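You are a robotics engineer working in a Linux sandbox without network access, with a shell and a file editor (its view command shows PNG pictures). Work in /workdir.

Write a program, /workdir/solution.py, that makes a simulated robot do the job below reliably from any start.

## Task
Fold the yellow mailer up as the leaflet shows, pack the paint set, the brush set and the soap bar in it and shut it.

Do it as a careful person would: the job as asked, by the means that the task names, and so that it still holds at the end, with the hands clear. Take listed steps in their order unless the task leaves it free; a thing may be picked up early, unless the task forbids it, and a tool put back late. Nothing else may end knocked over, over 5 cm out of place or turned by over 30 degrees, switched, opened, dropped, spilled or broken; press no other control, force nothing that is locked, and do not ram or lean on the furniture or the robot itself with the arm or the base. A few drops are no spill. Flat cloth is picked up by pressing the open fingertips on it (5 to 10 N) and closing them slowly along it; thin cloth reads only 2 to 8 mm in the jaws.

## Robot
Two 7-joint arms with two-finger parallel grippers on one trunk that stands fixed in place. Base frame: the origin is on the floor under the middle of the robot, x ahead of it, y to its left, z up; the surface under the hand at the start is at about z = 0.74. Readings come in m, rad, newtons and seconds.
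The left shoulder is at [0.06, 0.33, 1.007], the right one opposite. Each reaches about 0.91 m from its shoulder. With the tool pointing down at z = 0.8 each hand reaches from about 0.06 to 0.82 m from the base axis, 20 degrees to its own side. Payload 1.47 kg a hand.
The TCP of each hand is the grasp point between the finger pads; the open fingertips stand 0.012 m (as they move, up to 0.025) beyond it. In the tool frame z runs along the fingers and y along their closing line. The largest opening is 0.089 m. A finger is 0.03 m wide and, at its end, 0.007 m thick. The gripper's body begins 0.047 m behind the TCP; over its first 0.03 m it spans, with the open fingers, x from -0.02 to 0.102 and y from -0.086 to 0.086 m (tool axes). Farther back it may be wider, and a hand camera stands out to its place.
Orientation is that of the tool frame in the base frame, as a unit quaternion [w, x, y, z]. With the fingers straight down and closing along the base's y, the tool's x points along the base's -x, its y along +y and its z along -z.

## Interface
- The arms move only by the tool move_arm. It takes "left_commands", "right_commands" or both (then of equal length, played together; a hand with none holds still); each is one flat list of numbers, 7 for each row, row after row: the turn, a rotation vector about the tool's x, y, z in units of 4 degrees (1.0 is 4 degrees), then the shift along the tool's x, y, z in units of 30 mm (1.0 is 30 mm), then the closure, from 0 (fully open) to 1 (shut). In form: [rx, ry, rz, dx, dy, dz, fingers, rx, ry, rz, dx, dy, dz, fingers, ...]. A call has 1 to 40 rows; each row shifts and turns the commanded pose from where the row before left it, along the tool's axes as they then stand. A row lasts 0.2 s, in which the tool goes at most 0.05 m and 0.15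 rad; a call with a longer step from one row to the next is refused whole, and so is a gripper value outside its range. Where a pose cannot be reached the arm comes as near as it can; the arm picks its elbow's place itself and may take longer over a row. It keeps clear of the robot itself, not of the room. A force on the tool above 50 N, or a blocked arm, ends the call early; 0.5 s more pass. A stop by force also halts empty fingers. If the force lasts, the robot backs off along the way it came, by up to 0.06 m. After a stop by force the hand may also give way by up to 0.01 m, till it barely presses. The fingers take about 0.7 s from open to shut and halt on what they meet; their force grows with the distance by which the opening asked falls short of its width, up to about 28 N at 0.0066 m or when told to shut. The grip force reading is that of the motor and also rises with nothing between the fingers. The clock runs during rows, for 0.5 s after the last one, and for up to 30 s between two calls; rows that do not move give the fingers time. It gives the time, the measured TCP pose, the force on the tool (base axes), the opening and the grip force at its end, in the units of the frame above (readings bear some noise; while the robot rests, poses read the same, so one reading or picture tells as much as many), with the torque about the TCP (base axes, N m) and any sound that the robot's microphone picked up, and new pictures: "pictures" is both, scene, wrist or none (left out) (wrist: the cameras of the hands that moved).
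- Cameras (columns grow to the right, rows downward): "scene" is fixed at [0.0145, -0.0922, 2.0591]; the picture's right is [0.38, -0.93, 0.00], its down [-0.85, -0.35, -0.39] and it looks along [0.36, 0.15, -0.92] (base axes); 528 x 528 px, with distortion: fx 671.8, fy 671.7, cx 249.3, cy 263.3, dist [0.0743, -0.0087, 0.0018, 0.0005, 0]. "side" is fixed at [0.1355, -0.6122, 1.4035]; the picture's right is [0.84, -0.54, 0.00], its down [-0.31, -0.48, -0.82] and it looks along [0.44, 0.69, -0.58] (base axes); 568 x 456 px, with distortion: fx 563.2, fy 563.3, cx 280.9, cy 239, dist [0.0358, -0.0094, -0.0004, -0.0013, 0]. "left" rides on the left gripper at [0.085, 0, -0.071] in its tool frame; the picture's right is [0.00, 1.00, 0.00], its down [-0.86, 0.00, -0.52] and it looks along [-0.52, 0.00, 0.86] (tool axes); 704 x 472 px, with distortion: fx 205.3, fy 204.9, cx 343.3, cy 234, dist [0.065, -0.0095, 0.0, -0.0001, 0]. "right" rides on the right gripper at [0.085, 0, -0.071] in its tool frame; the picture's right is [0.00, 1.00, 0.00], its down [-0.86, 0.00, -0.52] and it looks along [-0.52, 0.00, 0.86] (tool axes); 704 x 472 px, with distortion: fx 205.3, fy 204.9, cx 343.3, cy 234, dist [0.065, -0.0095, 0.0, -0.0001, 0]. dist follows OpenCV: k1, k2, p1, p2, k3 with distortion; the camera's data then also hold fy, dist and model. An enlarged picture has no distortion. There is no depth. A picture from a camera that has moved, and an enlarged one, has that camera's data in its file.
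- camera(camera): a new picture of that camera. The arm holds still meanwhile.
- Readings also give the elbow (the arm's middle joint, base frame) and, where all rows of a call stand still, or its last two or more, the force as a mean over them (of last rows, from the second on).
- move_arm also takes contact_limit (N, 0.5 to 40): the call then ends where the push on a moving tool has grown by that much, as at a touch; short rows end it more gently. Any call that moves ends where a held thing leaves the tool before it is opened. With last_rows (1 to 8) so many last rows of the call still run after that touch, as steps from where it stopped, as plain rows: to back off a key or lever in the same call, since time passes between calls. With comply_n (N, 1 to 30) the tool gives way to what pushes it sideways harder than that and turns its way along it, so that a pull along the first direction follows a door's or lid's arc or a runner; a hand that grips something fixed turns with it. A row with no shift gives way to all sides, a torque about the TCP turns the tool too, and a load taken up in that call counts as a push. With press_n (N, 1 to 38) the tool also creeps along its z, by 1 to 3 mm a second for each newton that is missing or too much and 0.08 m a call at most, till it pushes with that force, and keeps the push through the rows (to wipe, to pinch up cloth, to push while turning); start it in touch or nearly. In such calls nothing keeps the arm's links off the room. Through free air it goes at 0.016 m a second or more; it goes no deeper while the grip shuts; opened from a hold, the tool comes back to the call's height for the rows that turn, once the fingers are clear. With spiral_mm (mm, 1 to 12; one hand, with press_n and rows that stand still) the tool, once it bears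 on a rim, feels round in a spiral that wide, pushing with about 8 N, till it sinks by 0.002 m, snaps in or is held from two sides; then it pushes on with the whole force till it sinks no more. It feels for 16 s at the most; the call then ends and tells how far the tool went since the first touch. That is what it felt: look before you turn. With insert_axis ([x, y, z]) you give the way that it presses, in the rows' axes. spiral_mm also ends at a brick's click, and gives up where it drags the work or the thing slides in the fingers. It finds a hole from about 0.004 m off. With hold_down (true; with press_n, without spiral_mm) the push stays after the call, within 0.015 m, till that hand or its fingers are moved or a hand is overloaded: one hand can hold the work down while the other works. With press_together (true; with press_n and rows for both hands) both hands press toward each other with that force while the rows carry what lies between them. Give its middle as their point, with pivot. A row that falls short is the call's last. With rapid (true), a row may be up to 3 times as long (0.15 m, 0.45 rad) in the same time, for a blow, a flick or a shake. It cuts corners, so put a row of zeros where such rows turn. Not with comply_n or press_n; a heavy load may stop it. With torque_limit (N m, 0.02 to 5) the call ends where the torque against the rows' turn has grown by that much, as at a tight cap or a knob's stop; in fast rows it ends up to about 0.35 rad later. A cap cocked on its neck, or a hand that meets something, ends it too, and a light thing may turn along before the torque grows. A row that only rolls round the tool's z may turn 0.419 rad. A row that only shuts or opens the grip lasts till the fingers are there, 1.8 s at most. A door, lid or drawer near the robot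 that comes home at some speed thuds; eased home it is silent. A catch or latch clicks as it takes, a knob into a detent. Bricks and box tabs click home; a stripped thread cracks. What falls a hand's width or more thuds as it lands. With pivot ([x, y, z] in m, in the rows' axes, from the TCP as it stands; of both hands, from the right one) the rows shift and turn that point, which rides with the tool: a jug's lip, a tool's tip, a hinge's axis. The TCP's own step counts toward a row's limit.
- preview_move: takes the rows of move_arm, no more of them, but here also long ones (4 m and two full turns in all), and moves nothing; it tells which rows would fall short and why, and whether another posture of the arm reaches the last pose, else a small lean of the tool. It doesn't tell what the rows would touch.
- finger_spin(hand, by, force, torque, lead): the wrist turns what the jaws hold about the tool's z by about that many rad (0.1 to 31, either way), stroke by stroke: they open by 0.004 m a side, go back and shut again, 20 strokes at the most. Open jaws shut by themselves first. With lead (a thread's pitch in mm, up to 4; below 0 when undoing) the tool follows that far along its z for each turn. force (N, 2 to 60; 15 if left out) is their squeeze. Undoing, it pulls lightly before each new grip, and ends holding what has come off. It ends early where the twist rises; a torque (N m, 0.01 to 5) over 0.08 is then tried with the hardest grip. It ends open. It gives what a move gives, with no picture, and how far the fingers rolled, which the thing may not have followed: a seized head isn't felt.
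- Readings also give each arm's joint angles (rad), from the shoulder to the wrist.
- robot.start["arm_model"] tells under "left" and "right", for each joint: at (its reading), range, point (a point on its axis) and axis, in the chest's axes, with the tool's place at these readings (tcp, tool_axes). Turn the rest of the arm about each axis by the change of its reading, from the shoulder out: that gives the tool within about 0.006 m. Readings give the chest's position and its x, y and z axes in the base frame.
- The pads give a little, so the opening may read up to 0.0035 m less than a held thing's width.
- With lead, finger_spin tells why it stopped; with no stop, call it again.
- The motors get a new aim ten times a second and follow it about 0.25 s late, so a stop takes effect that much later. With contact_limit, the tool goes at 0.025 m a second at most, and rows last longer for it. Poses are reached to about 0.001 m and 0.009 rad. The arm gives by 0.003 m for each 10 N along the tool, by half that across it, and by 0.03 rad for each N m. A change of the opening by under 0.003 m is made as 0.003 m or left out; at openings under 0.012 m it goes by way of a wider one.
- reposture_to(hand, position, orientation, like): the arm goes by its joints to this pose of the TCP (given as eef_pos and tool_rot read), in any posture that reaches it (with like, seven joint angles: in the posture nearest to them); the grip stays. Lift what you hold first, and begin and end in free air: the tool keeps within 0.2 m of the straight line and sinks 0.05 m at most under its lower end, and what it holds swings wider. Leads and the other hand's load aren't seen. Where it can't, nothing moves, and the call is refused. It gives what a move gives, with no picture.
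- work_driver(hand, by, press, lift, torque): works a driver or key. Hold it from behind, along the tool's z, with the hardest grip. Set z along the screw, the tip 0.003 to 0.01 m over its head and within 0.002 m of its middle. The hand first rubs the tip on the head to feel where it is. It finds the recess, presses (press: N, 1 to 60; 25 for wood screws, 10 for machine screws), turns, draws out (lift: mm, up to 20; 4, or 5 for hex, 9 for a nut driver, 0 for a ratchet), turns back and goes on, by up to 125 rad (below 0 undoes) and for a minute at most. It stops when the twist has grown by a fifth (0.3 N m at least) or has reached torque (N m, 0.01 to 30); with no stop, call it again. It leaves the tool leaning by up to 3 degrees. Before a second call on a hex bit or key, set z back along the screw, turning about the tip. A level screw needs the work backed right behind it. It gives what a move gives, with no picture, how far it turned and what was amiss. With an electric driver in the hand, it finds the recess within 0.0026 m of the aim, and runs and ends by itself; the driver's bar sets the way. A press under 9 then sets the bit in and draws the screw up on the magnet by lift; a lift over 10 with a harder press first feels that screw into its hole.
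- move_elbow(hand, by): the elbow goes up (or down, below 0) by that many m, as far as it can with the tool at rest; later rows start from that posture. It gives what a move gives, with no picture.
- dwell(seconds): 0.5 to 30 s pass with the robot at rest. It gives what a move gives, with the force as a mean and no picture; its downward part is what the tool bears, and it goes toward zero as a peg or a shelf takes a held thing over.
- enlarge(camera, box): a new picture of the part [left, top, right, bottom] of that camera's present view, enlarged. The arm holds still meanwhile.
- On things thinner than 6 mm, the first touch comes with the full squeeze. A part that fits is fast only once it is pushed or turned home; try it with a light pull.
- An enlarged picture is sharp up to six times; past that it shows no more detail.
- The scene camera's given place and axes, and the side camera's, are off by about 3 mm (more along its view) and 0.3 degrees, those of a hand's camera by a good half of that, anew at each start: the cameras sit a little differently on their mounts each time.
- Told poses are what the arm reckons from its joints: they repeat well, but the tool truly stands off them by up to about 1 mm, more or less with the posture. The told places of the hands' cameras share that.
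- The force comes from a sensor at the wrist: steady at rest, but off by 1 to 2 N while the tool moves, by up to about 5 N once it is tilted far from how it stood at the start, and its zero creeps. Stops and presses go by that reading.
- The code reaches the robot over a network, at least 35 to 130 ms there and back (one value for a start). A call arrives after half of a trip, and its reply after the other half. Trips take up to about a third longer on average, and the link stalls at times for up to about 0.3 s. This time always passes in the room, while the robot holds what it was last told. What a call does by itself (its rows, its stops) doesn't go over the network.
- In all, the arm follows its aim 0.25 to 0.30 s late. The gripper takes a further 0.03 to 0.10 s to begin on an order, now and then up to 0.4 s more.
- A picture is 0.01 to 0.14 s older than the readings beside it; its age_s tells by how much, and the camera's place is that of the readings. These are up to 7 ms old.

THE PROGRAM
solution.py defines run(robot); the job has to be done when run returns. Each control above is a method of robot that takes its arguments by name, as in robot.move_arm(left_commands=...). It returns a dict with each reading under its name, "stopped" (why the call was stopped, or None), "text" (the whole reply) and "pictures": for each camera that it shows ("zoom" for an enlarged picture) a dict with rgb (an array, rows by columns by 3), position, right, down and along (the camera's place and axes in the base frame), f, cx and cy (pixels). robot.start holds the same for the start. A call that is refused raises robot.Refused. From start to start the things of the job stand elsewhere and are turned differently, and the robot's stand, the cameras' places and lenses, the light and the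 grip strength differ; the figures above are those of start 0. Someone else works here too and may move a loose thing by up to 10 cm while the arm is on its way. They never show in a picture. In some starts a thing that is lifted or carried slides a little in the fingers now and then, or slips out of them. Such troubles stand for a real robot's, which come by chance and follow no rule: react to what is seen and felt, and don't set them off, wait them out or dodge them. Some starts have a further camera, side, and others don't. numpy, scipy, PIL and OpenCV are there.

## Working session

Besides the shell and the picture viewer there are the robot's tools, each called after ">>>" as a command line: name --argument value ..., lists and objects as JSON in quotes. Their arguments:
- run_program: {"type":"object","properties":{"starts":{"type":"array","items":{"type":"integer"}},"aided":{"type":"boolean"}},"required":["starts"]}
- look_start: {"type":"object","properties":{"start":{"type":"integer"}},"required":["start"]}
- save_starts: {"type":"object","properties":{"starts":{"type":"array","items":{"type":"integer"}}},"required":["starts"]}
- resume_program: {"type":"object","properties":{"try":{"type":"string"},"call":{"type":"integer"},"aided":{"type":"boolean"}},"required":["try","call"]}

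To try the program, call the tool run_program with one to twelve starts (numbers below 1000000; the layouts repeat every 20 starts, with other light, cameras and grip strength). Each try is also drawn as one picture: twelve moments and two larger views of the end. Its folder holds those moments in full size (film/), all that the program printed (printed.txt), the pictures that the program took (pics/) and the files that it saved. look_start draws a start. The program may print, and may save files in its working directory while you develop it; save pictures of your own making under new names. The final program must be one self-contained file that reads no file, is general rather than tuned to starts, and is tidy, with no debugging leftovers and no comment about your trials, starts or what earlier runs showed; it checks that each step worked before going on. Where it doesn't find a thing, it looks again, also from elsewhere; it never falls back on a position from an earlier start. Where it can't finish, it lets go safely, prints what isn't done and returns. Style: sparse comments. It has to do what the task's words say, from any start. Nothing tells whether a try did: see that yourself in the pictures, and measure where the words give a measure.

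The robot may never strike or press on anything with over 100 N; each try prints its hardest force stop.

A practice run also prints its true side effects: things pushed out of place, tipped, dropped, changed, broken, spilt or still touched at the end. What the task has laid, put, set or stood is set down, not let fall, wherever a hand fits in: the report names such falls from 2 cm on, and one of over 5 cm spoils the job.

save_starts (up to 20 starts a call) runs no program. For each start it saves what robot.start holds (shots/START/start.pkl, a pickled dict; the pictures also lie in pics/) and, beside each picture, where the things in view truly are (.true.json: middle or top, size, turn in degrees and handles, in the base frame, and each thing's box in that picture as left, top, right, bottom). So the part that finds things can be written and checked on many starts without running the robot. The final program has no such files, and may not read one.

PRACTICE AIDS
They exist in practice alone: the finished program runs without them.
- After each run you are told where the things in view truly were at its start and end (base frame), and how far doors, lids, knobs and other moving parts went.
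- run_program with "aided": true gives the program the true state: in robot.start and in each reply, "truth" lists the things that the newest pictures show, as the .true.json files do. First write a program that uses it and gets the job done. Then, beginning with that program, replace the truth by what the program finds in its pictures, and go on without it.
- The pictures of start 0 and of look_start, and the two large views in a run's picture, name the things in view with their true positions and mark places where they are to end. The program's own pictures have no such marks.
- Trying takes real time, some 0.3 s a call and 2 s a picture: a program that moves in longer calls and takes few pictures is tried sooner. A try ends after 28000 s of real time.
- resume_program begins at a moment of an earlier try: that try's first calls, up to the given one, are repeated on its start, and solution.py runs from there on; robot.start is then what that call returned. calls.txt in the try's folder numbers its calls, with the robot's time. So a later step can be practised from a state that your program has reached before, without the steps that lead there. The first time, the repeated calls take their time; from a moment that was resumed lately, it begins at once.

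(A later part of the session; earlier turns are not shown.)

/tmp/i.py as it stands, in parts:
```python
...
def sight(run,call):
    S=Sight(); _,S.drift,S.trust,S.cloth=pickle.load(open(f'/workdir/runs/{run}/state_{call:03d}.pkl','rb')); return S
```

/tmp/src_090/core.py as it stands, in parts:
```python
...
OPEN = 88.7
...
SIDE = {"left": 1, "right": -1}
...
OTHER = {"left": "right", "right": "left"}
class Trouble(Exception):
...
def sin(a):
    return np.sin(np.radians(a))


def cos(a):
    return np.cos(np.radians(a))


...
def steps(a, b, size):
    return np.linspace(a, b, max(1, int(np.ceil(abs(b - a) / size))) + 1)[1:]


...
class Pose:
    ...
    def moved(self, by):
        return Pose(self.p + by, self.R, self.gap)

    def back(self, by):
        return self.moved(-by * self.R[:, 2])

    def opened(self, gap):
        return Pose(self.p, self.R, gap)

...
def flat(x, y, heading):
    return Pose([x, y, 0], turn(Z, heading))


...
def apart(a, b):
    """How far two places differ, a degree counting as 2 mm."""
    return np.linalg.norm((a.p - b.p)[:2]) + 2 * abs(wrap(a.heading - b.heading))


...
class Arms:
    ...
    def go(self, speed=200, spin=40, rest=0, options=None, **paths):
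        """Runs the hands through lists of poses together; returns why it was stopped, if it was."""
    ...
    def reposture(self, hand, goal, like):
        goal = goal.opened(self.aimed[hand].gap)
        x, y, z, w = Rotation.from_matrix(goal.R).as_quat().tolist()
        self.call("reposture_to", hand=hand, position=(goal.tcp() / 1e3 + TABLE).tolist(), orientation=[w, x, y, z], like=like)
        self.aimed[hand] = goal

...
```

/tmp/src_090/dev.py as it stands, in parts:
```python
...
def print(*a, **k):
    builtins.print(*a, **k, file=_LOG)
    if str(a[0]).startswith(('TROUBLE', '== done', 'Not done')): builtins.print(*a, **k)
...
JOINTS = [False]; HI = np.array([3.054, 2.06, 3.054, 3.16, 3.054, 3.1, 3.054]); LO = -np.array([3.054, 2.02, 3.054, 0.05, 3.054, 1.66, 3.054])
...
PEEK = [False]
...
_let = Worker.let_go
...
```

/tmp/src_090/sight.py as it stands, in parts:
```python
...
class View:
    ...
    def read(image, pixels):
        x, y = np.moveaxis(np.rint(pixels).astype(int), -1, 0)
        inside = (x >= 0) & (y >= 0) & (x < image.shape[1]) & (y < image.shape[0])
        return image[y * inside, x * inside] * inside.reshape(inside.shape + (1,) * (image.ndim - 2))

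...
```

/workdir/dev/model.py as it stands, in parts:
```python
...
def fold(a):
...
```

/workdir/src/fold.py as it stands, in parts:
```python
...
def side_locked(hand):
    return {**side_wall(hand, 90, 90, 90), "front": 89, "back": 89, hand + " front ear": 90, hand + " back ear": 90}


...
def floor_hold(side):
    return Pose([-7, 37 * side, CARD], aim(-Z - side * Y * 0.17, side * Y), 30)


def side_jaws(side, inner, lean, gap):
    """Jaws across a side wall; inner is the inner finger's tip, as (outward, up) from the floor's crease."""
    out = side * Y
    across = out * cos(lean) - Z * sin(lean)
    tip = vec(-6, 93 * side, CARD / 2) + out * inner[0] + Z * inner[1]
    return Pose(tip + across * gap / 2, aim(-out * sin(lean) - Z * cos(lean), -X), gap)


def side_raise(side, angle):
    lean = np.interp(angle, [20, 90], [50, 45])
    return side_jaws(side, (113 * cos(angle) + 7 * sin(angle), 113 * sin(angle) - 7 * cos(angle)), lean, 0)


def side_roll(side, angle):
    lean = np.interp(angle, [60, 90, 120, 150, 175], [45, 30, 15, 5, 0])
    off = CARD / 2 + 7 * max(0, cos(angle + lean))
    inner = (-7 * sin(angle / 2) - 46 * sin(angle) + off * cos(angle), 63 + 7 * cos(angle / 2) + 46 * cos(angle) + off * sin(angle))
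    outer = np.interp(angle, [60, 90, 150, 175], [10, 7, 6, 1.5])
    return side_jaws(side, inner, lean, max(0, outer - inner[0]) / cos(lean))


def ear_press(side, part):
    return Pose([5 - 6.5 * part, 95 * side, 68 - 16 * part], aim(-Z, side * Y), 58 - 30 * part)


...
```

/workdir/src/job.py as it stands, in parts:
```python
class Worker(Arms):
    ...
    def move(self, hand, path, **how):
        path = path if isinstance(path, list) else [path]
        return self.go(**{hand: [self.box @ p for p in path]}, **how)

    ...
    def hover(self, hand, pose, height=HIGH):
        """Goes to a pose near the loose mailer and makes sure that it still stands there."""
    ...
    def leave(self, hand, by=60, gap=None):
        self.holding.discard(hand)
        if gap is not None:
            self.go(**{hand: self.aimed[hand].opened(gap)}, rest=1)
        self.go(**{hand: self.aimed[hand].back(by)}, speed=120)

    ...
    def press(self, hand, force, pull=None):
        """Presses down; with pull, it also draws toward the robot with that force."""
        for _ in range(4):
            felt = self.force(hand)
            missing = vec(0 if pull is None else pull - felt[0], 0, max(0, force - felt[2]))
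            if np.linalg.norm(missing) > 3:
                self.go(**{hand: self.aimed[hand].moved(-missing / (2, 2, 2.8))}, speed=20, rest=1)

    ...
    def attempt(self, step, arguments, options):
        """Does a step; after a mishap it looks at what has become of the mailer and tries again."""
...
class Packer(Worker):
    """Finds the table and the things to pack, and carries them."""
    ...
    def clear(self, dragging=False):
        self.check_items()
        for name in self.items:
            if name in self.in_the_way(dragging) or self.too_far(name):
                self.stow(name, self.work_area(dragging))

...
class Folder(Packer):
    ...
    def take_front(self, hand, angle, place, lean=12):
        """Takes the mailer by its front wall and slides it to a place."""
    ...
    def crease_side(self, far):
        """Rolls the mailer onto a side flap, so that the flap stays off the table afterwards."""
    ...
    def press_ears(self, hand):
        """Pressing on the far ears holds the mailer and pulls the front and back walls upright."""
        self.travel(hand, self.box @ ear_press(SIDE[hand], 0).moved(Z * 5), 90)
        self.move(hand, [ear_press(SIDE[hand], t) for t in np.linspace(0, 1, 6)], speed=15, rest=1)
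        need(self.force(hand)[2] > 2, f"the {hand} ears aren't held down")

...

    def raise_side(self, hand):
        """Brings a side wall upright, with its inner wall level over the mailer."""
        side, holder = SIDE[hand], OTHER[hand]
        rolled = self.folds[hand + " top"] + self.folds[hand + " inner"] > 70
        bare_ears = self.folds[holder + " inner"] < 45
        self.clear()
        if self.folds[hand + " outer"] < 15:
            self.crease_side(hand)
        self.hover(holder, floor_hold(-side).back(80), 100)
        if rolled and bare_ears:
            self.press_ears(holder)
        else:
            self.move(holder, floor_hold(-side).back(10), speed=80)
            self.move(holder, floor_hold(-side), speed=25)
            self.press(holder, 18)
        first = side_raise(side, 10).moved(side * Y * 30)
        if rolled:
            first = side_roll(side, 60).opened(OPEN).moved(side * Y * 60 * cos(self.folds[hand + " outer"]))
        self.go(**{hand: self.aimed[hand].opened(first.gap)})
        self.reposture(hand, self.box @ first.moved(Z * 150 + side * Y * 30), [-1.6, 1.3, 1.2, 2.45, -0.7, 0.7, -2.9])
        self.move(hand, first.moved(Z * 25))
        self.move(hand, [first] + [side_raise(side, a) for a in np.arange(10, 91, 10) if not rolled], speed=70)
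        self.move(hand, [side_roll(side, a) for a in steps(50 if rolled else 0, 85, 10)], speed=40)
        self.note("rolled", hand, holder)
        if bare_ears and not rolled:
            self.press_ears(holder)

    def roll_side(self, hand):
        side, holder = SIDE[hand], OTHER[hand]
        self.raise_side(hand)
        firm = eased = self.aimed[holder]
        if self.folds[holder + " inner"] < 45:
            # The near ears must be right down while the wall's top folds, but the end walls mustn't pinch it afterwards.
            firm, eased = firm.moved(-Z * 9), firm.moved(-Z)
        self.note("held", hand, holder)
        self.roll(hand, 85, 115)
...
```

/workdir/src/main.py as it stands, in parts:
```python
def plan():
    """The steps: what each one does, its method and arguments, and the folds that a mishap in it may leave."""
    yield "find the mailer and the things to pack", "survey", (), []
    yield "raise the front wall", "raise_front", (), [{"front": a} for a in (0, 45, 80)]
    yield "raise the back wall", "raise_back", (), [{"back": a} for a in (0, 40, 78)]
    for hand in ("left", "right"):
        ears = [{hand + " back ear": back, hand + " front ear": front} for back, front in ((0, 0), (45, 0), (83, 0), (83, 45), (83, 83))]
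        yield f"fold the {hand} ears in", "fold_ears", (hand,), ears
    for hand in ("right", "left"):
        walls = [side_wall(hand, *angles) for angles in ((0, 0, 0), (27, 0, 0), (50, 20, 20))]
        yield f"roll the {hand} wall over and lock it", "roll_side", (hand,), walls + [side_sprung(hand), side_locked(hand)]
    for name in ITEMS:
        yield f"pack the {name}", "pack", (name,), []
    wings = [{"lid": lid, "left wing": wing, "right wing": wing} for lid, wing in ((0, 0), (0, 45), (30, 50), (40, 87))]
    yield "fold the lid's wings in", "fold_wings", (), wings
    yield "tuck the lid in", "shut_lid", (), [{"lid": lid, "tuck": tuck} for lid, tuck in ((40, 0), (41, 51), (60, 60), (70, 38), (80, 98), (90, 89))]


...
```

```bash
cd /workdir; cat dev/calls.py; tail -22 runs/095_start77/calls.txt | cut -c1-250
```

```text
import sys,glob
r,s=sys.argv[1].split(':'); d=glob.glob(f'/workdir/runs/{int(r):03d}_start{s}')[0]
L=[l.split() for l in open(d+'/calls.txt')]; t=[float(l[1]) for l in L]; n=[l[3] for l in L]; dt=[0]+[b-a for a,b in zip(t,t[1:])]
P=sorted(f.split('/')[-1][:-4] for f in glob.glob(d+'/pics/*.png') if not f.split('/')[-1].startswith('000')); cams=[i for i in range(len(n)) if n[i]=='camera']; pic=dict(zip(cams,P))
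line=''
for i in range(int(sys.argv[2]),min(len(n),int(sys.argv[3]))):
    if n[i]=='camera':
        if n[i-1]!='camera': line+=f' LOOK {pic.get(i)}'
        if i+1<len(n) and n[i+1]!='camera': line+=f'\n{i+2}@{t[i]:.0f}:'
    else: line+=f' {dt[i]:.1f}{"" if n[i]=="move_arm" else n[i][0]}'
print(line)
459 819.8 s move_arm
460 821.4 s move_arm
461 822.4 s move_arm
462 824.2 s move_arm
463 825.8 s move_arm
464 826.8 s move_arm
465 827.7 s move_arm
466 832.0 s reposture_to
467 833.2 s move_arm
468 833.3 s camera
469 833.4 s camera
470 833.5 s camera
471 834.6 s move_arm
472 836.0 s move_arm
473 837.1 s move_arm
474 838.5 s move_arm
475 846.7 s move_arm
476 850.8 s reposture_to
477 853.8 s move_arm
478 853.9 s camera
479 854.0 s camera
480 854.1 s camera
```

View /workdir/runs/095_start77/film.png

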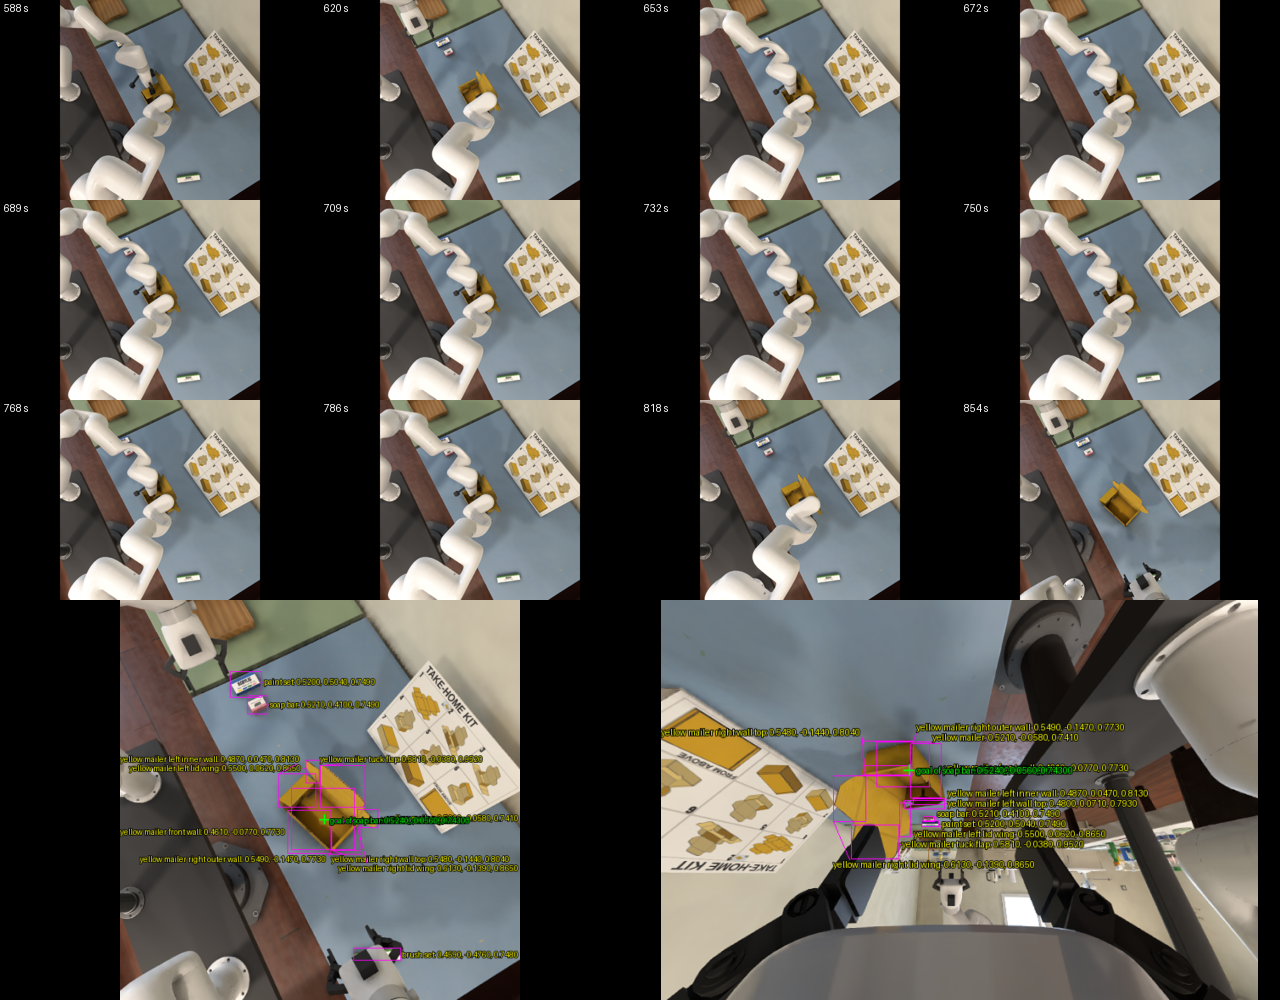

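```bash
cd /workdir; python3 - <<'E'
p='src/fold.py'; s=open(p).read()
s=s.replace('''def ear_press(side, part):''','''def side_catch(side, out):
    """Wide jaws for a wall that has sprung open: one finger pushes it upright and the other passes over its inner wall."""
    return side_jaws(side, (3 + out - OPEN * cos(55), 48 + OPEN * sin(55)), 55, OPEN)


def ear_press(side, part):''')
open(p,'w').write(s)
p='src/job.py'; s=open(p).read()
old=s[s.index('    def raise_side(self, hand):'):s.index('    def roll_side(self, hand):')]
new='''    def raise_side(self, hand):
        """Brings a side wall upright, with its inner wall level over the mailer."""
        side, holder = SIDE[hand], OTHER[hand]
        rolled = self.folds[hand + " top"] + self.folds[hand + " inner"] > 55
        bare_ears = self.folds[holder + " inner"] < 45
        self.clear()
        if self.folds[hand + " outer"] < 15:
            self.crease_side(hand)
        elif apart(self.box, self.bench) > 15:
            self.take_front(holder, np.clip(self.folds["front"], 84, 88), self.bench)
            self.leave(holder, 60, 30)
        self.hover(holder, floor_hold(-side).back(80), 100)
        if rolled and bare_ears:
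            self.press_ears(holder)
        else:
            self.move(holder, floor_hold(-side).back(10), speed=80)
            self.move(holder, floor_hold(-side), speed=25)
            self.press(holder, 18)
        if rolled:
            path = [side_catch(side, out) for out in (60, 0)]
        else:
            path = [side_raise(side, 10).moved(side * Y * 30)] + [side_raise(side, a) for a in range(10, 91, 10)]
        self.go(**{hand: self.aimed[hand].opened(path[0].gap)})
        self.reposture(hand, self.box @ path[0].moved(Z * 150 + side * Y * 30), [-1.6, 1.3, 1.2, 2.45, -0.7, 0.7, -2.9])
        self.move(hand, path[0].moved(Z * 25))
        self.move(hand, path, speed=70)
        self.move(hand, [side_roll(side, a) for a in steps(60 if rolled else 0, 85, 10)], speed=40)
        self.note("rolled", hand, holder)
        if bare_ears and not rolled:
            self.press_ears(holder)

'''
s=s.replace(old,new)
open(p,'w').write(s)
p='src/main.py'; s=open(p).read()
s=s.replace("((0, 0, 0), (27, 0, 0), (50, 20, 20))","((0, 0, 0), (27, 0, 0), (50, 20, 20), (50, 54, 17))")
open(p,'w').write(s)
E
(cat /tmp/built.py; cat <<'E'
def trial(A):
    PEEK[0] = {'half','low','pinched','swept','rolled'}; A.items = {}; A.packed = {}; JOINTS[0] = True
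    A.box = flat(520.5, 1, 0); A.edge = 300; A.bench = flat(520, 0, 0); Packer.clear = lambda *a: None
    A.folds.update(side_locked('right')); A.folds.update({'left front ear': 84, 'left back ear': 84, 'left outer': 27})
    A.aimed['right'] = A.box @ floor_hold(-1).moved(-Z * 5)
    A.sight.cloth = pickle.load(open('/workdir/runs/090_start77/state_284.pkl', 'rb'))[3]
    _let(A); first = Folder.roll_side; tries = [0]
    def step(s, h):
        tries[0] += 1
        if tries[0] == 1: raise Trouble('pretend')
        if tries[0] > 2: raise SystemExit
        first(s, h)
    Folder.roll_side = step
    s = list(plan())[6]
    try: print(A.attempt(*s[1:]))
    except SystemExit: pass
E
) | ./mk
```

```text
(no output)
```

>>> resume_program --try "079_start77" --call 294 --aided true

```text
start 77: the program ran to its end; ended at 692 s after 73 calls; force stops 0; side effects: none; picture: runs/096_start77/film.png
truly, at the start (base frame, m): yellow mailer middle [0.474, 0.013, 0.741], turned -60.0 degrees; paint set middle [0.462, 0.258, 0.749], turned 58.0 degrees; yellow mailer inside top [0.477, 0.015, 0.743], turned -60.0 degrees; brush set middle [0.459, -0.476, 0.748], turned -21.0 degrees; soap bar middle [0.602, 0.367, 0.749], turned 167.0 degrees; yellow mailer right inner wall middle [0.571, -0.155, 0.741], turned to 0.0 degrees (shut 90.0, open 0.0); yellow mailer right wall top middle [0.554, -0.125, 0.741], turned to 0.0 degrees (shut 90.0, open 0.0); yellow mailer right outer wall middle [0.536, -0.095, 0.741], turned to 0.0 degrees (shut 90.0, open 0.0); yellow mailer right front ear middle [0.453, -0.135, 0.741], turned to -0.0 degrees (shut 90.0, open 0.0); yellow mailer right back ear middle [0.612, -0.043, 0.741], turned to 0.0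 degrees (shut 90.0, open 0.0); yellow mailer left wall top middle [0.394, 0.151, 0.741], turned to 0.0 degrees (shut 90.0, open 0.0); yellow mailer left inner wall middle [0.376, 0.181, 0.741], turned to 0.0 degrees (shut 90.0, open 0.0); yellow mailer left outer wall middle [0.411, 0.121, 0.741], turned to 0.0 degrees (shut 90.0, open 0.0); yellow mailer left back ear middle [0.494, 0.16, 0.741], turned to 0.0 degrees (shut 90.0, open 0.0); yellow mailer left front ear middle [0.336, 0.068, 0.741], turned to -0.0 degrees (shut 90.0, open 0.0); yellow mailer right lid wing middle [0.687, 0.015, 0.741], turned to 0.0 degrees (shut 90.0, open 0.0)
truly, at the end (base frame, m): yellow mailer middle [0.523, 0.001, 0.741], turned -90.0 degrees; paint set middle [0.52, 0.504, 0.749], turned 0.0 degrees; yellow mailer inside top [0.527, 0.001, 0.743], turned -90.0 degrees; brush set middle [0.459, -0.476, 0.748], turned -21.0 degrees; soap bar middle [0.521, 0.41, 0.749], turned -180.0 degrees; yellow mailer left lid wing middle [0.587, 0.106, 0.865], turned to -0.4 degrees (shut 90.0, open 0.0); yellow mailer right lid wing middle [0.587, -0.105, 0.865], turned to 0.2 degrees (shut 90.0, open 0.0); yellow mailer left wall top middle [0.523, 0.091, 0.804], turned to 93.2 degrees (shut 90.0, open 0.0); yellow mailer right wall top middle [0.523, -0.09, 0.804], turned to 91.3 degrees (shut 90.0, open 0.0); yellow mailer left outer wall middle [0.523, 0.094, 0.773], turned to 89.6 degrees (shut 90.0, open 0.0); yellow mailer right outer wall middle [0.523, -0.093, 0.773], turned to 89.6 degrees (shut 90.0, open 0.0); yellow mailer right inner wall middle [0.523, -0.086, 0.773], turned to 88.1 degrees (shut 90.0, open 0.0); yellow mailer left inner wall middle [0.523, 0.087,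 0.773], turned to 86.2 degrees (shut 90.0, open 0.0); yellow mailer tuck flap middle [0.59, 0.001, 0.952], turned to 0.0 degrees (shut 90.0, open 0.0); yellow mailer lid middle [0.587, 0.001, 0.864], turned to -1.2 degrees (shut 90.0, open 0.0)
truly, parts that move: yellow mailer right inner wall turns from 90 (shut) to 0 (open) degrees: 0 at the start, 0 to 88.1 on the way, 88.1 at the end; yellow mailer right wall top turns from 90 (shut) to 0 (open) degrees: 0 at the start, 0 to 91.4 on the way, 91.3 at the end; yellow mailer right outer wall turns from 90 (shut) to 0 (open) degrees: 0 at the start, 0 to 89.6 on the way, 89.6 at the end; yellow mailer right front ear turns from 90 (shut) to 0 (open) degrees: -0 at the start, -0 to 89.5 on the way, 89.5 at the end; yellow mailer right back ear turns from 90 (shut) to 0 (open) degrees: 0 at the start, 0 to 89.5 on the way, 89.5 at the end; yellow mailer left wall top turns from 90 (shut) to 0 (open) degrees: 0 at the start, 0 to 99.6 on the way, 93.2 at the end; yellow mailer left inner wall turns from 90 (shut) to 0 (open) degrees: 0 at the start, 0 to 108.9 on the way, 86.2 at the end; yellow mailer left outer wall turns from 90 (shut) to 0 (open) degrees: 0 at the start, 0 to 90.4 on the way, 89.6 at the end
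```

```bash
cd /workdir; cat runs/096_start77/log.txt | cut -c1-300 | head -70
```

```text
 #1 l q [-0.59  0.85  1.16  2.03 -0.91  0.87 -2.08]
 #2 l q [-0.73  0.76  1.36  2.02 -0.78  1.02 -2.16]
 #3 r q [0.4  0.5  0.14 2.04 0.15 0.54 1.96]
 #4 r q [0.37 0.32 0.14 2.05 0.16 0.69 1.95]
 #5 l q [-2.63  0.46  2.28  2.26  0.25  1.37  1.23]
 #6 l q [-2.63  0.46  2.28  2.26  0.25  1.37  1.23]
 #7 reposture left [ 0.1 -0.3 -0.5  2.3  0.4  1.4  1.1]
 #8 r q [ 0.   -0.31 -0.45  2.26  0.43  1.44  1.04]
roll side: pretend
  MISHAP #8 l [400.  369.9 265. ] g88.9 F[-1.4 -0.9 -1.6] [ 0.1 -0.3 -0.5  2.3  0.4  1.4  1.1] r [ 399.1 -370.5  262.5] g88.4 F[ 0.5  0.  -0.1] [ 0.  -0.3 -0.5  2.3  0.4  1.4  1. ]
   truly lbe:84 lfe:84 li:17 lo:49 lt:54 soap bar [521. 410.   9.] paint set [520. 504.   9.] brush set [ 459. -476.    8.]
 #12 l q [ 0.11 -0.33 -0.53  2.26  0.4   1.43  1.08]
 #13 r q [ 0.   -0.31 -0.45  2.26  0.43  1.44  1.04]
  look #16 0.87 [522.8  -0.5   0.7] err [ 2.8 -1.5  0.7]  lbe:84 lfe:84 li:17 lo:49 lt:54 ro:90/94
 #17 r q [0.4  0.32 0.1  2.04 0.18 0.72 1.92]
  look #20 0.85 [521.6  -2.6   0.2] err [ 1.6 -3.6  0.2]  back:87 front:87 lbe:84 lfe:84 li:17 ro:90/94
 #21 r q [0.4  0.31 0.1  2.05 0.18 0.72 1.93]
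 #22 r q [0.42 0.46 0.11 2.05 0.19 0.55 1.92]
 #23 r q [0.42 0.48 0.1  2.05 0.19 0.54 1.93]
 #24 r q [0.43 0.48 0.1  2.04 0.18 0.55 1.93]
 #25 r q [0.43 0.48 0.1  2.05 0.18 0.54 1.93]
 #26 l q [ 0.11 -0.33 -0.53  2.26  0.39  1.43  1.08]
 #27 reposture left [-1.4  1.2  1.7  2.2 -0.4  0.9 -2.7]
 #28 l q [-1.26  1.32  1.39  2.27 -0.58  0.61 -2.75]
 #29 l q [-1.07  1.31  1.3   2.25 -0.63  0.45 -2.68]
 #30 l q [-0.87  0.96  1.23  2.2  -0.68  0.52 -2.42]
   rolled #33 l [-6.1 71.6 56.7] g68.4 F[-1.6 -0.3 -1. ] r [ -5.3 -37.3   4.9] g30.7 F[-2.9 -2.8 15.1] [521.   1.   0.] back:87.4 front:87.4 lbe:89.1 lfe:89.1 li:19.6 lo:85.9 lt:67.1 rbe:89.5 rfe:89.5 ri:88.0 ro:89.5 rt:91.3 TAB v28.0 z75.5
   held #33 l [-6.1 71.6 56.7] g68.4 F[-1.6 -0.3 -1. ] r [ -5.3 -37.3   4.9] g30.7 F[-2.9 -2.8 15.1]
 #34 l q [-0.67  0.79  1.14  2.12 -0.72  0.65 -2.27]
   half #37 l [-6.3 72.  41.7] g57.2 F[-0.8 -0.1  0.2] r [ -5.3 -37.3   4.9] g30.7 F[-2.8 -3.2 15.7] [521.   1.   0.] back:87.5 front:87.5 lbe:89.3 lfe:89.3 li:24.7 lo:87.9 lt:85.5 ri:88.0 ro:89.5 rt:91.3 TAB v27.7 z45.2
 #38 r q [0.43 0.48 0.1  2.04 0.18 0.54 1.93]
 #39 l q [-0.47  0.72  1.02  2.03 -0.77  0.82 -2.15]
 #40 l q [-0.33  0.73  0.95  1.96 -0.81  0.93 -2.08]
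 #40 t645 l [516.   80.7  13.9] e[0.6 2.1 6.1] a1.8 F[-0.1  0.2  1.7] g33.3 stopped in row 4 (left hand): the held thing left the tool; the commanded pose is now the measured one
 #41 r q [0.43 0.48 0.1  2.04 0.19 0.54 1.93]
   pressed again #41 r [ -5.  -37.1   4.7] g30.7 F[-3.6 -2.4 14.2]
 #42 l q [-0.29  0.74  0.92  1.93 -0.83  0.95 -2.06]
   low #45 l [-4.9 84.1  9.4] g34.1 F[-1.3  5.   5.6] r [ -5.  -37.1   4.7] g30.4 F[-3.5 -2.8 14.5] [522.   1.   1.] back:87.6 front:87.5 lbe:90.0 lfe:90.0 li:59.4 lo:90.4 lt:99.2 ri:88.0 ro:89.5 rt:91.3 TAB v62.8 z3.6
 #46 r q [0.43 0.48 0.1  2.04 0.19 0.54 1.93]
 #47 l q [-0.4   0.72  0.96  2.   -0.81  0.86 -2.11]
   pinched #50 l [-4.6 93.6 10.8] g9.1 F[-0.6  7.1  6.8] r [ -4.8 -37.3   4.7] g30.4 F[-3.1 -2.8 14.2] [522.   1.   0.] back:87.6 front:87.6 lfe:89.8 li:108.9 lo:90.3 lt:71.2 ri:88.0 ro:89.5 rt:91.3 TAB v86.5 z2.7
 #51 SOUND heard: click, click
 #51 l q [-0.34  0.73  0.93  1.97 -0.82  0.9  -2.09]
   swept #54 l [-6.1 92.8  4.9] g14.3 F[-0.3  1.2  0.9] r [ -4.4 -37.5   4.9] g30.4 F[-2.7 -2.8 14.2] [523.   0.   0.] back:89.2 front:89.2 lfe:89.5 li:97.8 lo:89.6 lt:81.5 ri:88.1 ro:89.6 rt:91.3 TAB v85.3 z1.6
 #55 l q [-0.34  0.72  0.93  1.98 -0.82  0.89 -2.09]
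   swept #58 l [-6.4 92.3  5.1] g14.0 F[-0.5  0.6  0.6] r [ -3.9 -37.9   5. ] g30.4 F[-1.9 -3.3 14.1] [524.   0.   0.] back:89.2 front:89.3 lfe:89.5 li:96.7 lo:89.6 lt:82.6 ri:88.1 ro:89.6 rt:91.3 TAB v85.3 z1.5
 #59 l q [-0.39  0.72  0.96  2.   -0.79  0.86 -2.12]
 #60 l q [-0.48  0.6   1.1   1.98 -0.65  0.97 -2.2 ]
 #61 r q [0.41 0.34 0.09 2.06 0.19 0.68 1.92]
 #62 l q [-0.47  0.64  1.07  1.98 -0.69  0.95 -2.18]
 #63 l q [-0.46  0.64  1.07  1.98 -0.7   0.95 -2.17]
 #64 l q [-0.46  0.64  1.06  1.98 -0.7   0.95 -2.17]
 #65 l q [-0.45  0.64  1.06  1.98 -0.7   0.95 -2.17]
   seated #65 l [-3.3 86.1 64.5] g0.0 F[-9.5  5.7 27.2]
 #66 l q [-0.51  0.58  1.14  1.96 -0.62  1.01 -2.22]
 #67 r q [ 0.04 -0.32 -0.48  2.26  0.42  1.43  1.06]
 #68 l q [-2.68  0.45  2.32  2.27  0.27  1.37  1.22]
 #69 l q [-2.68  0.45  2.32  2.27  0.26  1.37  1.22]
 #70 reposture left [ 0.1 -0.3 -0.5  2.3  0.4  1.4  1.1]
  look #73 0.91 [526.   -0.9   0.2] err [ 3.  -1.9  0.2]  li:86/90 lt:93/90 ro:90/94
True
```

```bash
cd /workdir; (cat /tmp/built.py; echo "def trial(A): PEEK[0]={'half','low','pinched','swept','held'}; stages(A)") | ./mk; cp -r src /tmp/src_097
```

```text
(no output)
```

>>> run_program --starts '[100,101,102,103,104,105,106,107,108,109,110,111]' --aided true

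```text
start 100: the program ran to its end; ended at 864 s after 424 calls; force stops 0; side effects: none; picture: runs/097_start100/film.png
truly, at the start (base frame, m): yellow mailer middle [0.45, 0.025, 0.741], turned -92.0 degrees; paint set middle [0.398, 0.343, 0.749], turned -175.0 degrees; yellow mailer inside top [0.454, 0.025, 0.743], turned -92.0 degrees; brush set middle [0.649, -0.24, 0.748], turned -14.0 degrees; soap bar middle [0.6, 0.2, 0.749], turned 167.0 degrees; yellow mailer left inner wall middle [0.455, 0.219, 0.741], turned to 0.0 degrees (shut 90.0, open 0.0); yellow mailer left wall top middle [0.454, 0.185, 0.741], turned to 0.0 degrees (shut 90.0, open 0.0); yellow mailer left back ear middle [0.545, 0.14, 0.741], turned to 0.0 degrees (shut 90.0, open 0.0); yellow mailer right front ear middle [0.354, -0.09, 0.741], turned to -0.0 degrees (shut 90.0, open 0.0); yellow mailer left outer wall middle [0.453, 0.15, 0.741], turned to 0.0 degrees (shut 90.0, open 0.0); yellow mailer left lid wing middle [0.638, 0.125, 0.741], turned to 0.0 degrees (shut 90.0, open 0.0); yellow mailer right outer wall middle [0.446, -0.1, 0.741], turned to 0.0 degrees (shut 90.0, open 0.0); yellow mailer right wall top middle [0.445, -0.135, 0.741], turned to 0.0 degrees (shut 90.0, open 0.0); yellow mailer right inner wall middle [0.444, -0.169, 0.741], turned to 0.0 degrees (shut 90.0, open 0.0); yellow mailer front wall middle [0.357, 0.028, 0.741], turned to 0.0 degrees (shut 90.0, open 0.0); yellow mailer right back ear middle [0.538, -0.095, 0.741], turned to 0.0 degrees (shut 90.0, open 0.0)
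truly, at the end (base frame, m): yellow mailer middle [0.526, 0.001, 0.741], turned -89.0 degrees; paint set middle [0.528, 0.019, 0.752], turned 1.0 degrees; yellow mailer inside top [0.53, 0.001, 0.743], turned -89.0 degrees; brush set middle [0.513, -0.004, 0.769], turned 90.0 degrees; soap bar middle [0.518, -0.049, 0.752], turned 0.0 degrees; yellow mailer left wall top middle [0.525, 0.091, 0.804], turned to 93.0 degrees (shut 90.0, open 0.0); yellow mailer right wall top middle [0.526, -0.09, 0.804], turned to 93.0 degrees (shut 90.0, open 0.0); yellow mailer left front ear middle [0.49, 0.09, 0.772], turned to 89.5 degrees (shut 90.0, open 0.0); yellow mailer right front ear middle [0.492, -0.09, 0.772], turned to 89.5 degrees (shut 90.0, open 0.0); yellow mailer left outer wall middle [0.525, 0.094, 0.773], turned to 89.6 degrees (shut 90.0, open 0.0); yellow mailer right outer wall middle [0.526, -0.093, 0.773], turned to 89.6 degrees (shut 90.0, open 0.0); yellow mailer left lid wing middle [0.525, 0.083, 0.779], turned to 89.0 degrees (shut 90.0, open 0.0); yellow mailer left inner wall middle [0.525, 0.087, 0.773], turned to 86.3 degrees (shut 90.0, open 0.0); yellow mailer right lid wing middle [0.527, -0.082, 0.779], turned to 89.0 degrees (shut 90.0, open 0.0); yellow mailer right inner wall middle [0.526, -0.086, 0.773], turned to 86.4 degrees (shut 90.0, open 0.0); yellow mailer left back ear middle [0.558, 0.091, 0.771], turned to 89.6 degrees (shut 90.0, open 0.0)
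truly, parts that move: yellow mailer left inner wall turns from 90 (shut) to 0 (open) degrees: 0 at the start, 0 to 108.7 on the way, 86.3 at the end; yellow mailer left wall top turns from 90 (shut) to 0 (open) degrees: 0 at the start, 0 to 98.3 on the way, 93 at the end; yellow mailer left back ear turns from 90 (shut) to 0 (open) degrees: 0 at the start, -1.2 to 150.5 on the way, 89.6 at the end; yellow mailer right front ear turns from 90 (shut) to 0 (open) degrees: -0 at the start, -0.3 to 149.7 on the way, 89.5 at the end; yellow mailer left outer wall turns from 90 (shut) to 0 (open) degrees: 0 at the start, 0 to 90.4 on the way, 89.6 at the end; yellow mailer left lid wing turns from 90 (shut) to 0 (open) degrees: 0 at the start, 0 to 94.3 on the way, 89 at the end; yellow mailer right outer wall turns from 90 (shut) to 0 (open) degrees: 0 at the start, 0 to 92.1 on the way, 89.6 at the end; yellow mailer right wall top turns from 90 (shut) to 0 (open) degrees: 0 at the start, 0 to 98.9 on the way, 93 at the end
== done 424 mishaps []

start 101: the program ran to its end; ended at 932 s after 481 calls; force stops 0; side effects: none; picture: runs/097_start101/film.png
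truly, at the start (base frame, m): yellow mailer middle [0.512, -0.016, 0.741], turned -117.0 degrees; paint set middle [0.595, 0.306, 0.749], turned 62.0 degrees; yellow mailer inside top [0.515, -0.018, 0.743], turned -117.0 degrees; brush set middle [0.532, -0.291, 0.748], turned -118.0 degrees; soap bar middle [0.406, 0.406, 0.749], turned 18.0 degrees; yellow mailer right outer wall middle [0.455, -0.127, 0.741], turned to 0.0 degrees (shut 90.0, open 0.0); yellow mailer right wall top middle [0.44, -0.159, 0.741], turned to 0.0 degrees (shut 90.0, open 0.0); yellow mailer right front ear middle [0.377, -0.08, 0.741], turned to -0.0 degrees (shut 90.0, open 0.0); yellow mailer right inner wall middle [0.424, -0.189, 0.741], turned to 0.0 degrees (shut 90.0, open 0.0); yellow mailer right back ear middle [0.541, -0.162, 0.741], turned to 0.0 degrees (shut 90.0, open 0.0); yellow mailer front wall middle [0.429, 0.026, 0.741], turned to 0.0 degrees (shut 90.0, open 0.0); yellow mailer back wall middle [0.595, -0.058, 0.741], turned to -0.0 degrees (shut 90.0, open 0.0); yellow mailer right lid wing middle [0.63, -0.193, 0.741], turned to 0.0 degrees (shut 90.0, open 0.0); yellow mailer left front ear middle [0.482, 0.13, 0.741], turned to -0.0 degrees (shut 90.0, open 0.0); yellow mailer left outer wall middle [0.568, 0.096, 0.741], turned to 0.0 degrees (shut 90.0, open 0.0); yellow mailer lid middle [0.676, -0.099, 0.741], turned to -0.0 degrees (shut 90.0, open 0.0)
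truly, at the end (base frame, m): yellow mailer middle [0.523, -0.002, 0.741], turned -89.0 degrees; paint set middle [0.525, 0.015, 0.752], turned -180.0 degrees; yellow mailer inside top [0.527, -0.002, 0.743], turned -89.0 degrees; brush set middle [0.51, -0.005, 0.769], turned 90.0 degrees; soap bar middle [0.513, -0.054, 0.752], turned 180.0 degrees; yellow mailer right wall top middle [0.524, -0.092, 0.804], turned to 93.0 degrees (shut 90.0, open 0.0); yellow mailer left wall top middle [0.522, 0.089, 0.804], turned to 93.2 degrees (shut 90.0, open 0.0); yellow mailer right front ear middle [0.49, -0.092, 0.772], turned to 89.5 degrees (shut 90.0, open 0.0); yellow mailer left front ear middle [0.488, 0.088, 0.772], turned to 89.5 degrees (shut 90.0, open 0.0); yellow mailer right outer wall middle [0.524, -0.095, 0.773], turned to 89.6 degrees (shut 90.0, open 0.0); yellow mailer left outer wall middle [0.522, 0.092, 0.773], turned to 89.6 degrees (shut 90.0, open 0.0); yellow mailer right lid wing middle [0.524, -0.084, 0.779], turned to 89.0 degrees (shut 90.0, open 0.0); yellow mailer right inner wall middle [0.524, -0.088, 0.773], turned to 86.4 degrees (shut 90.0, open 0.0); yellow mailer left lid wing middle [0.523, 0.081, 0.779], turned to 89.0 degrees (shut 90.0, open 0.0); yellow mailer left inner wall middle [0.522, 0.085, 0.773], turned to 86.1 degrees (shut 90.0, open 0.0); yellow mailer right back ear middle [0.558, -0.091, 0.771], turned to 89.6 degrees (shut 90.0, open 0.0)
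truly, parts that move: yellow mailer right outer wall turns from 90 (shut) to 0 (open) degrees: 0 at the start, 0 to 92.3 on the way, 89.6 at the end; yellow mailer right wall top turns from 90 (shut) to 0 (open) degrees: 0 at the start, -0.1 to 98.2 on the way, 93 at the end; yellow mailer right front ear turns from 90 (shut) to 0 (open) degrees: -0 at the start, -0.2 to 149.2 on the way, 89.5 at the end; yellow mailer right inner wall turns from 90 (shut) to 0 (open) degrees: 0 at the start, 0 to 109.2 on the way, 86.4 at the end; yellow mailer right back ear turns from 90 (shut) to 0 (open) degrees: 0 at the start, -1.2 to 151.2 on the way, 89.6 at the end; yellow mailer front wall turns from 90 (shut) to 0 (open) degrees: 0 at the start, 0 to 134.3 on the way, 89.2 at the end; yellow mailer back wall turns from 90 (shut) to 0 (open) degrees: -0 at the start, -0 to 136.1 on the way, 91.1 at the end; yellow mailer right lid wing turns from 90 (shut) to 0 (open) degrees: 0 at the start, 0 to 93.8 on the way, 89 at the end
== done 481 mishaps []

start 102: the program ran to its end; ended at 840 s after 424 calls; force stops 0; side effects: none; picture: runs/097_start102/film.png
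truly, at the start (base frame, m): yellow mailer middle [0.526, 0.121, 0.741], turned -83.0 degrees; paint set middle [0.699, 0.333, 0.749], turned 50.0 degrees; yellow mailer inside top [0.53, 0.122, 0.743], turned -83.0 degrees; brush set middle [0.651, -0.304, 0.748], turned 147.0 degrees; soap bar middle [0.726, 0.465, 0.749], turned -40.0 degrees; yellow mailer left inner wall middle [0.504, 0.314, 0.741], turned to 0.0 degrees (shut 90.0, open 0.0); yellow mailer left wall top middle [0.508, 0.28, 0.741], turned to 0.0 degrees (shut 90.0, open 0.0); yellow mailer left front ear middle [0.422, 0.227, 0.741], turned to -0.0 degrees (shut 90.0, open 0.0); yellow mailer right front ear middle [0.448, -0.006, 0.741], turned to -0.0 degrees (shut 90.0, open 0.0); yellow mailer left outer wall middle [0.512, 0.245, 0.741], turned to 0.0 degrees (shut 90.0, open 0.0); yellow mailer right wall top middle [0.544, -0.038, 0.741], turned to 0.0 degrees (shut 90.0, open 0.0); yellow mailer right inner wall middle [0.548, -0.072, 0.741], turned to 0.0 degrees (shut 90.0, open 0.0); yellow mailer right outer wall middle [0.54, -0.003, 0.741], turned to 0.0 degrees (shut 90.0, open 0.0); yellow mailer front wall middle [0.434, 0.111, 0.741], turned to 0.0 degrees (shut 90.0, open 0.0); yellow mailer left back ear middle [0.604, 0.248, 0.741], turned to 0.0 degrees (shut 90.0, open 0.0); yellow mailer right back ear middle [0.631, 0.015, 0.741], turned to 0.0 degrees (shut 90.0, open 0.0)
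truly, at the end (base frame, m): yellow mailer middle [0.529, -0.002, 0.741], turned -90.0 degrees; paint set middle [0.532, 0.016, 0.752], turned -180.0 degrees; yellow mailer inside top [0.533, -0.002, 0.743], turned -90.0 degrees; brush set middle [0.517, -0.005, 0.769], turned 89.0 degrees; soap bar middle [0.522, -0.053, 0.752], turned 179.0 degrees; yellow mailer right wall top middle [0.529, -0.092, 0.804], turned to 92.9 degrees (shut 90.0, open 0.0); yellow mailer left wall top middle [0.529, 0.088, 0.804], turned to 93.1 degrees (shut 90.0, open 0.0); yellow mailer right front ear middle [0.495, -0.092, 0.772], turned to 89.5 degrees (shut 90.0, open 0.0); yellow mailer left front ear middle [0.495, 0.088, 0.772], turned to 89.5 degrees (shut 90.0, open 0.0); yellow mailer right outer wall middle [0.529, -0.095, 0.773], turned to 89.6 degrees (shut 90.0, open 0.0); yellow mailer left outer wall middle [0.529, 0.092, 0.773], turned to 89.6 degrees (shut 90.0, open 0.0); yellow mailer right lid wing middle [0.529, -0.084, 0.779], turned to 89.0 degrees (shut 90.0, open 0.0); yellow mailer right inner wall middle [0.529, -0.088, 0.773], turned to 86.4 degrees (shut 90.0, open 0.0); yellow mailer left lid wing middle [0.53, 0.081, 0.779], turned to 89.0 degrees (shut 90.0, open 0.0); yellow mailer left inner wall middle [0.529, 0.085, 0.773], turned to 86.3 degrees (shut 90.0, open 0.0); yellow mailer right back ear middle [0.562, -0.092, 0.771], turned to 89.6 degrees (shut 90.0, open 0.0)
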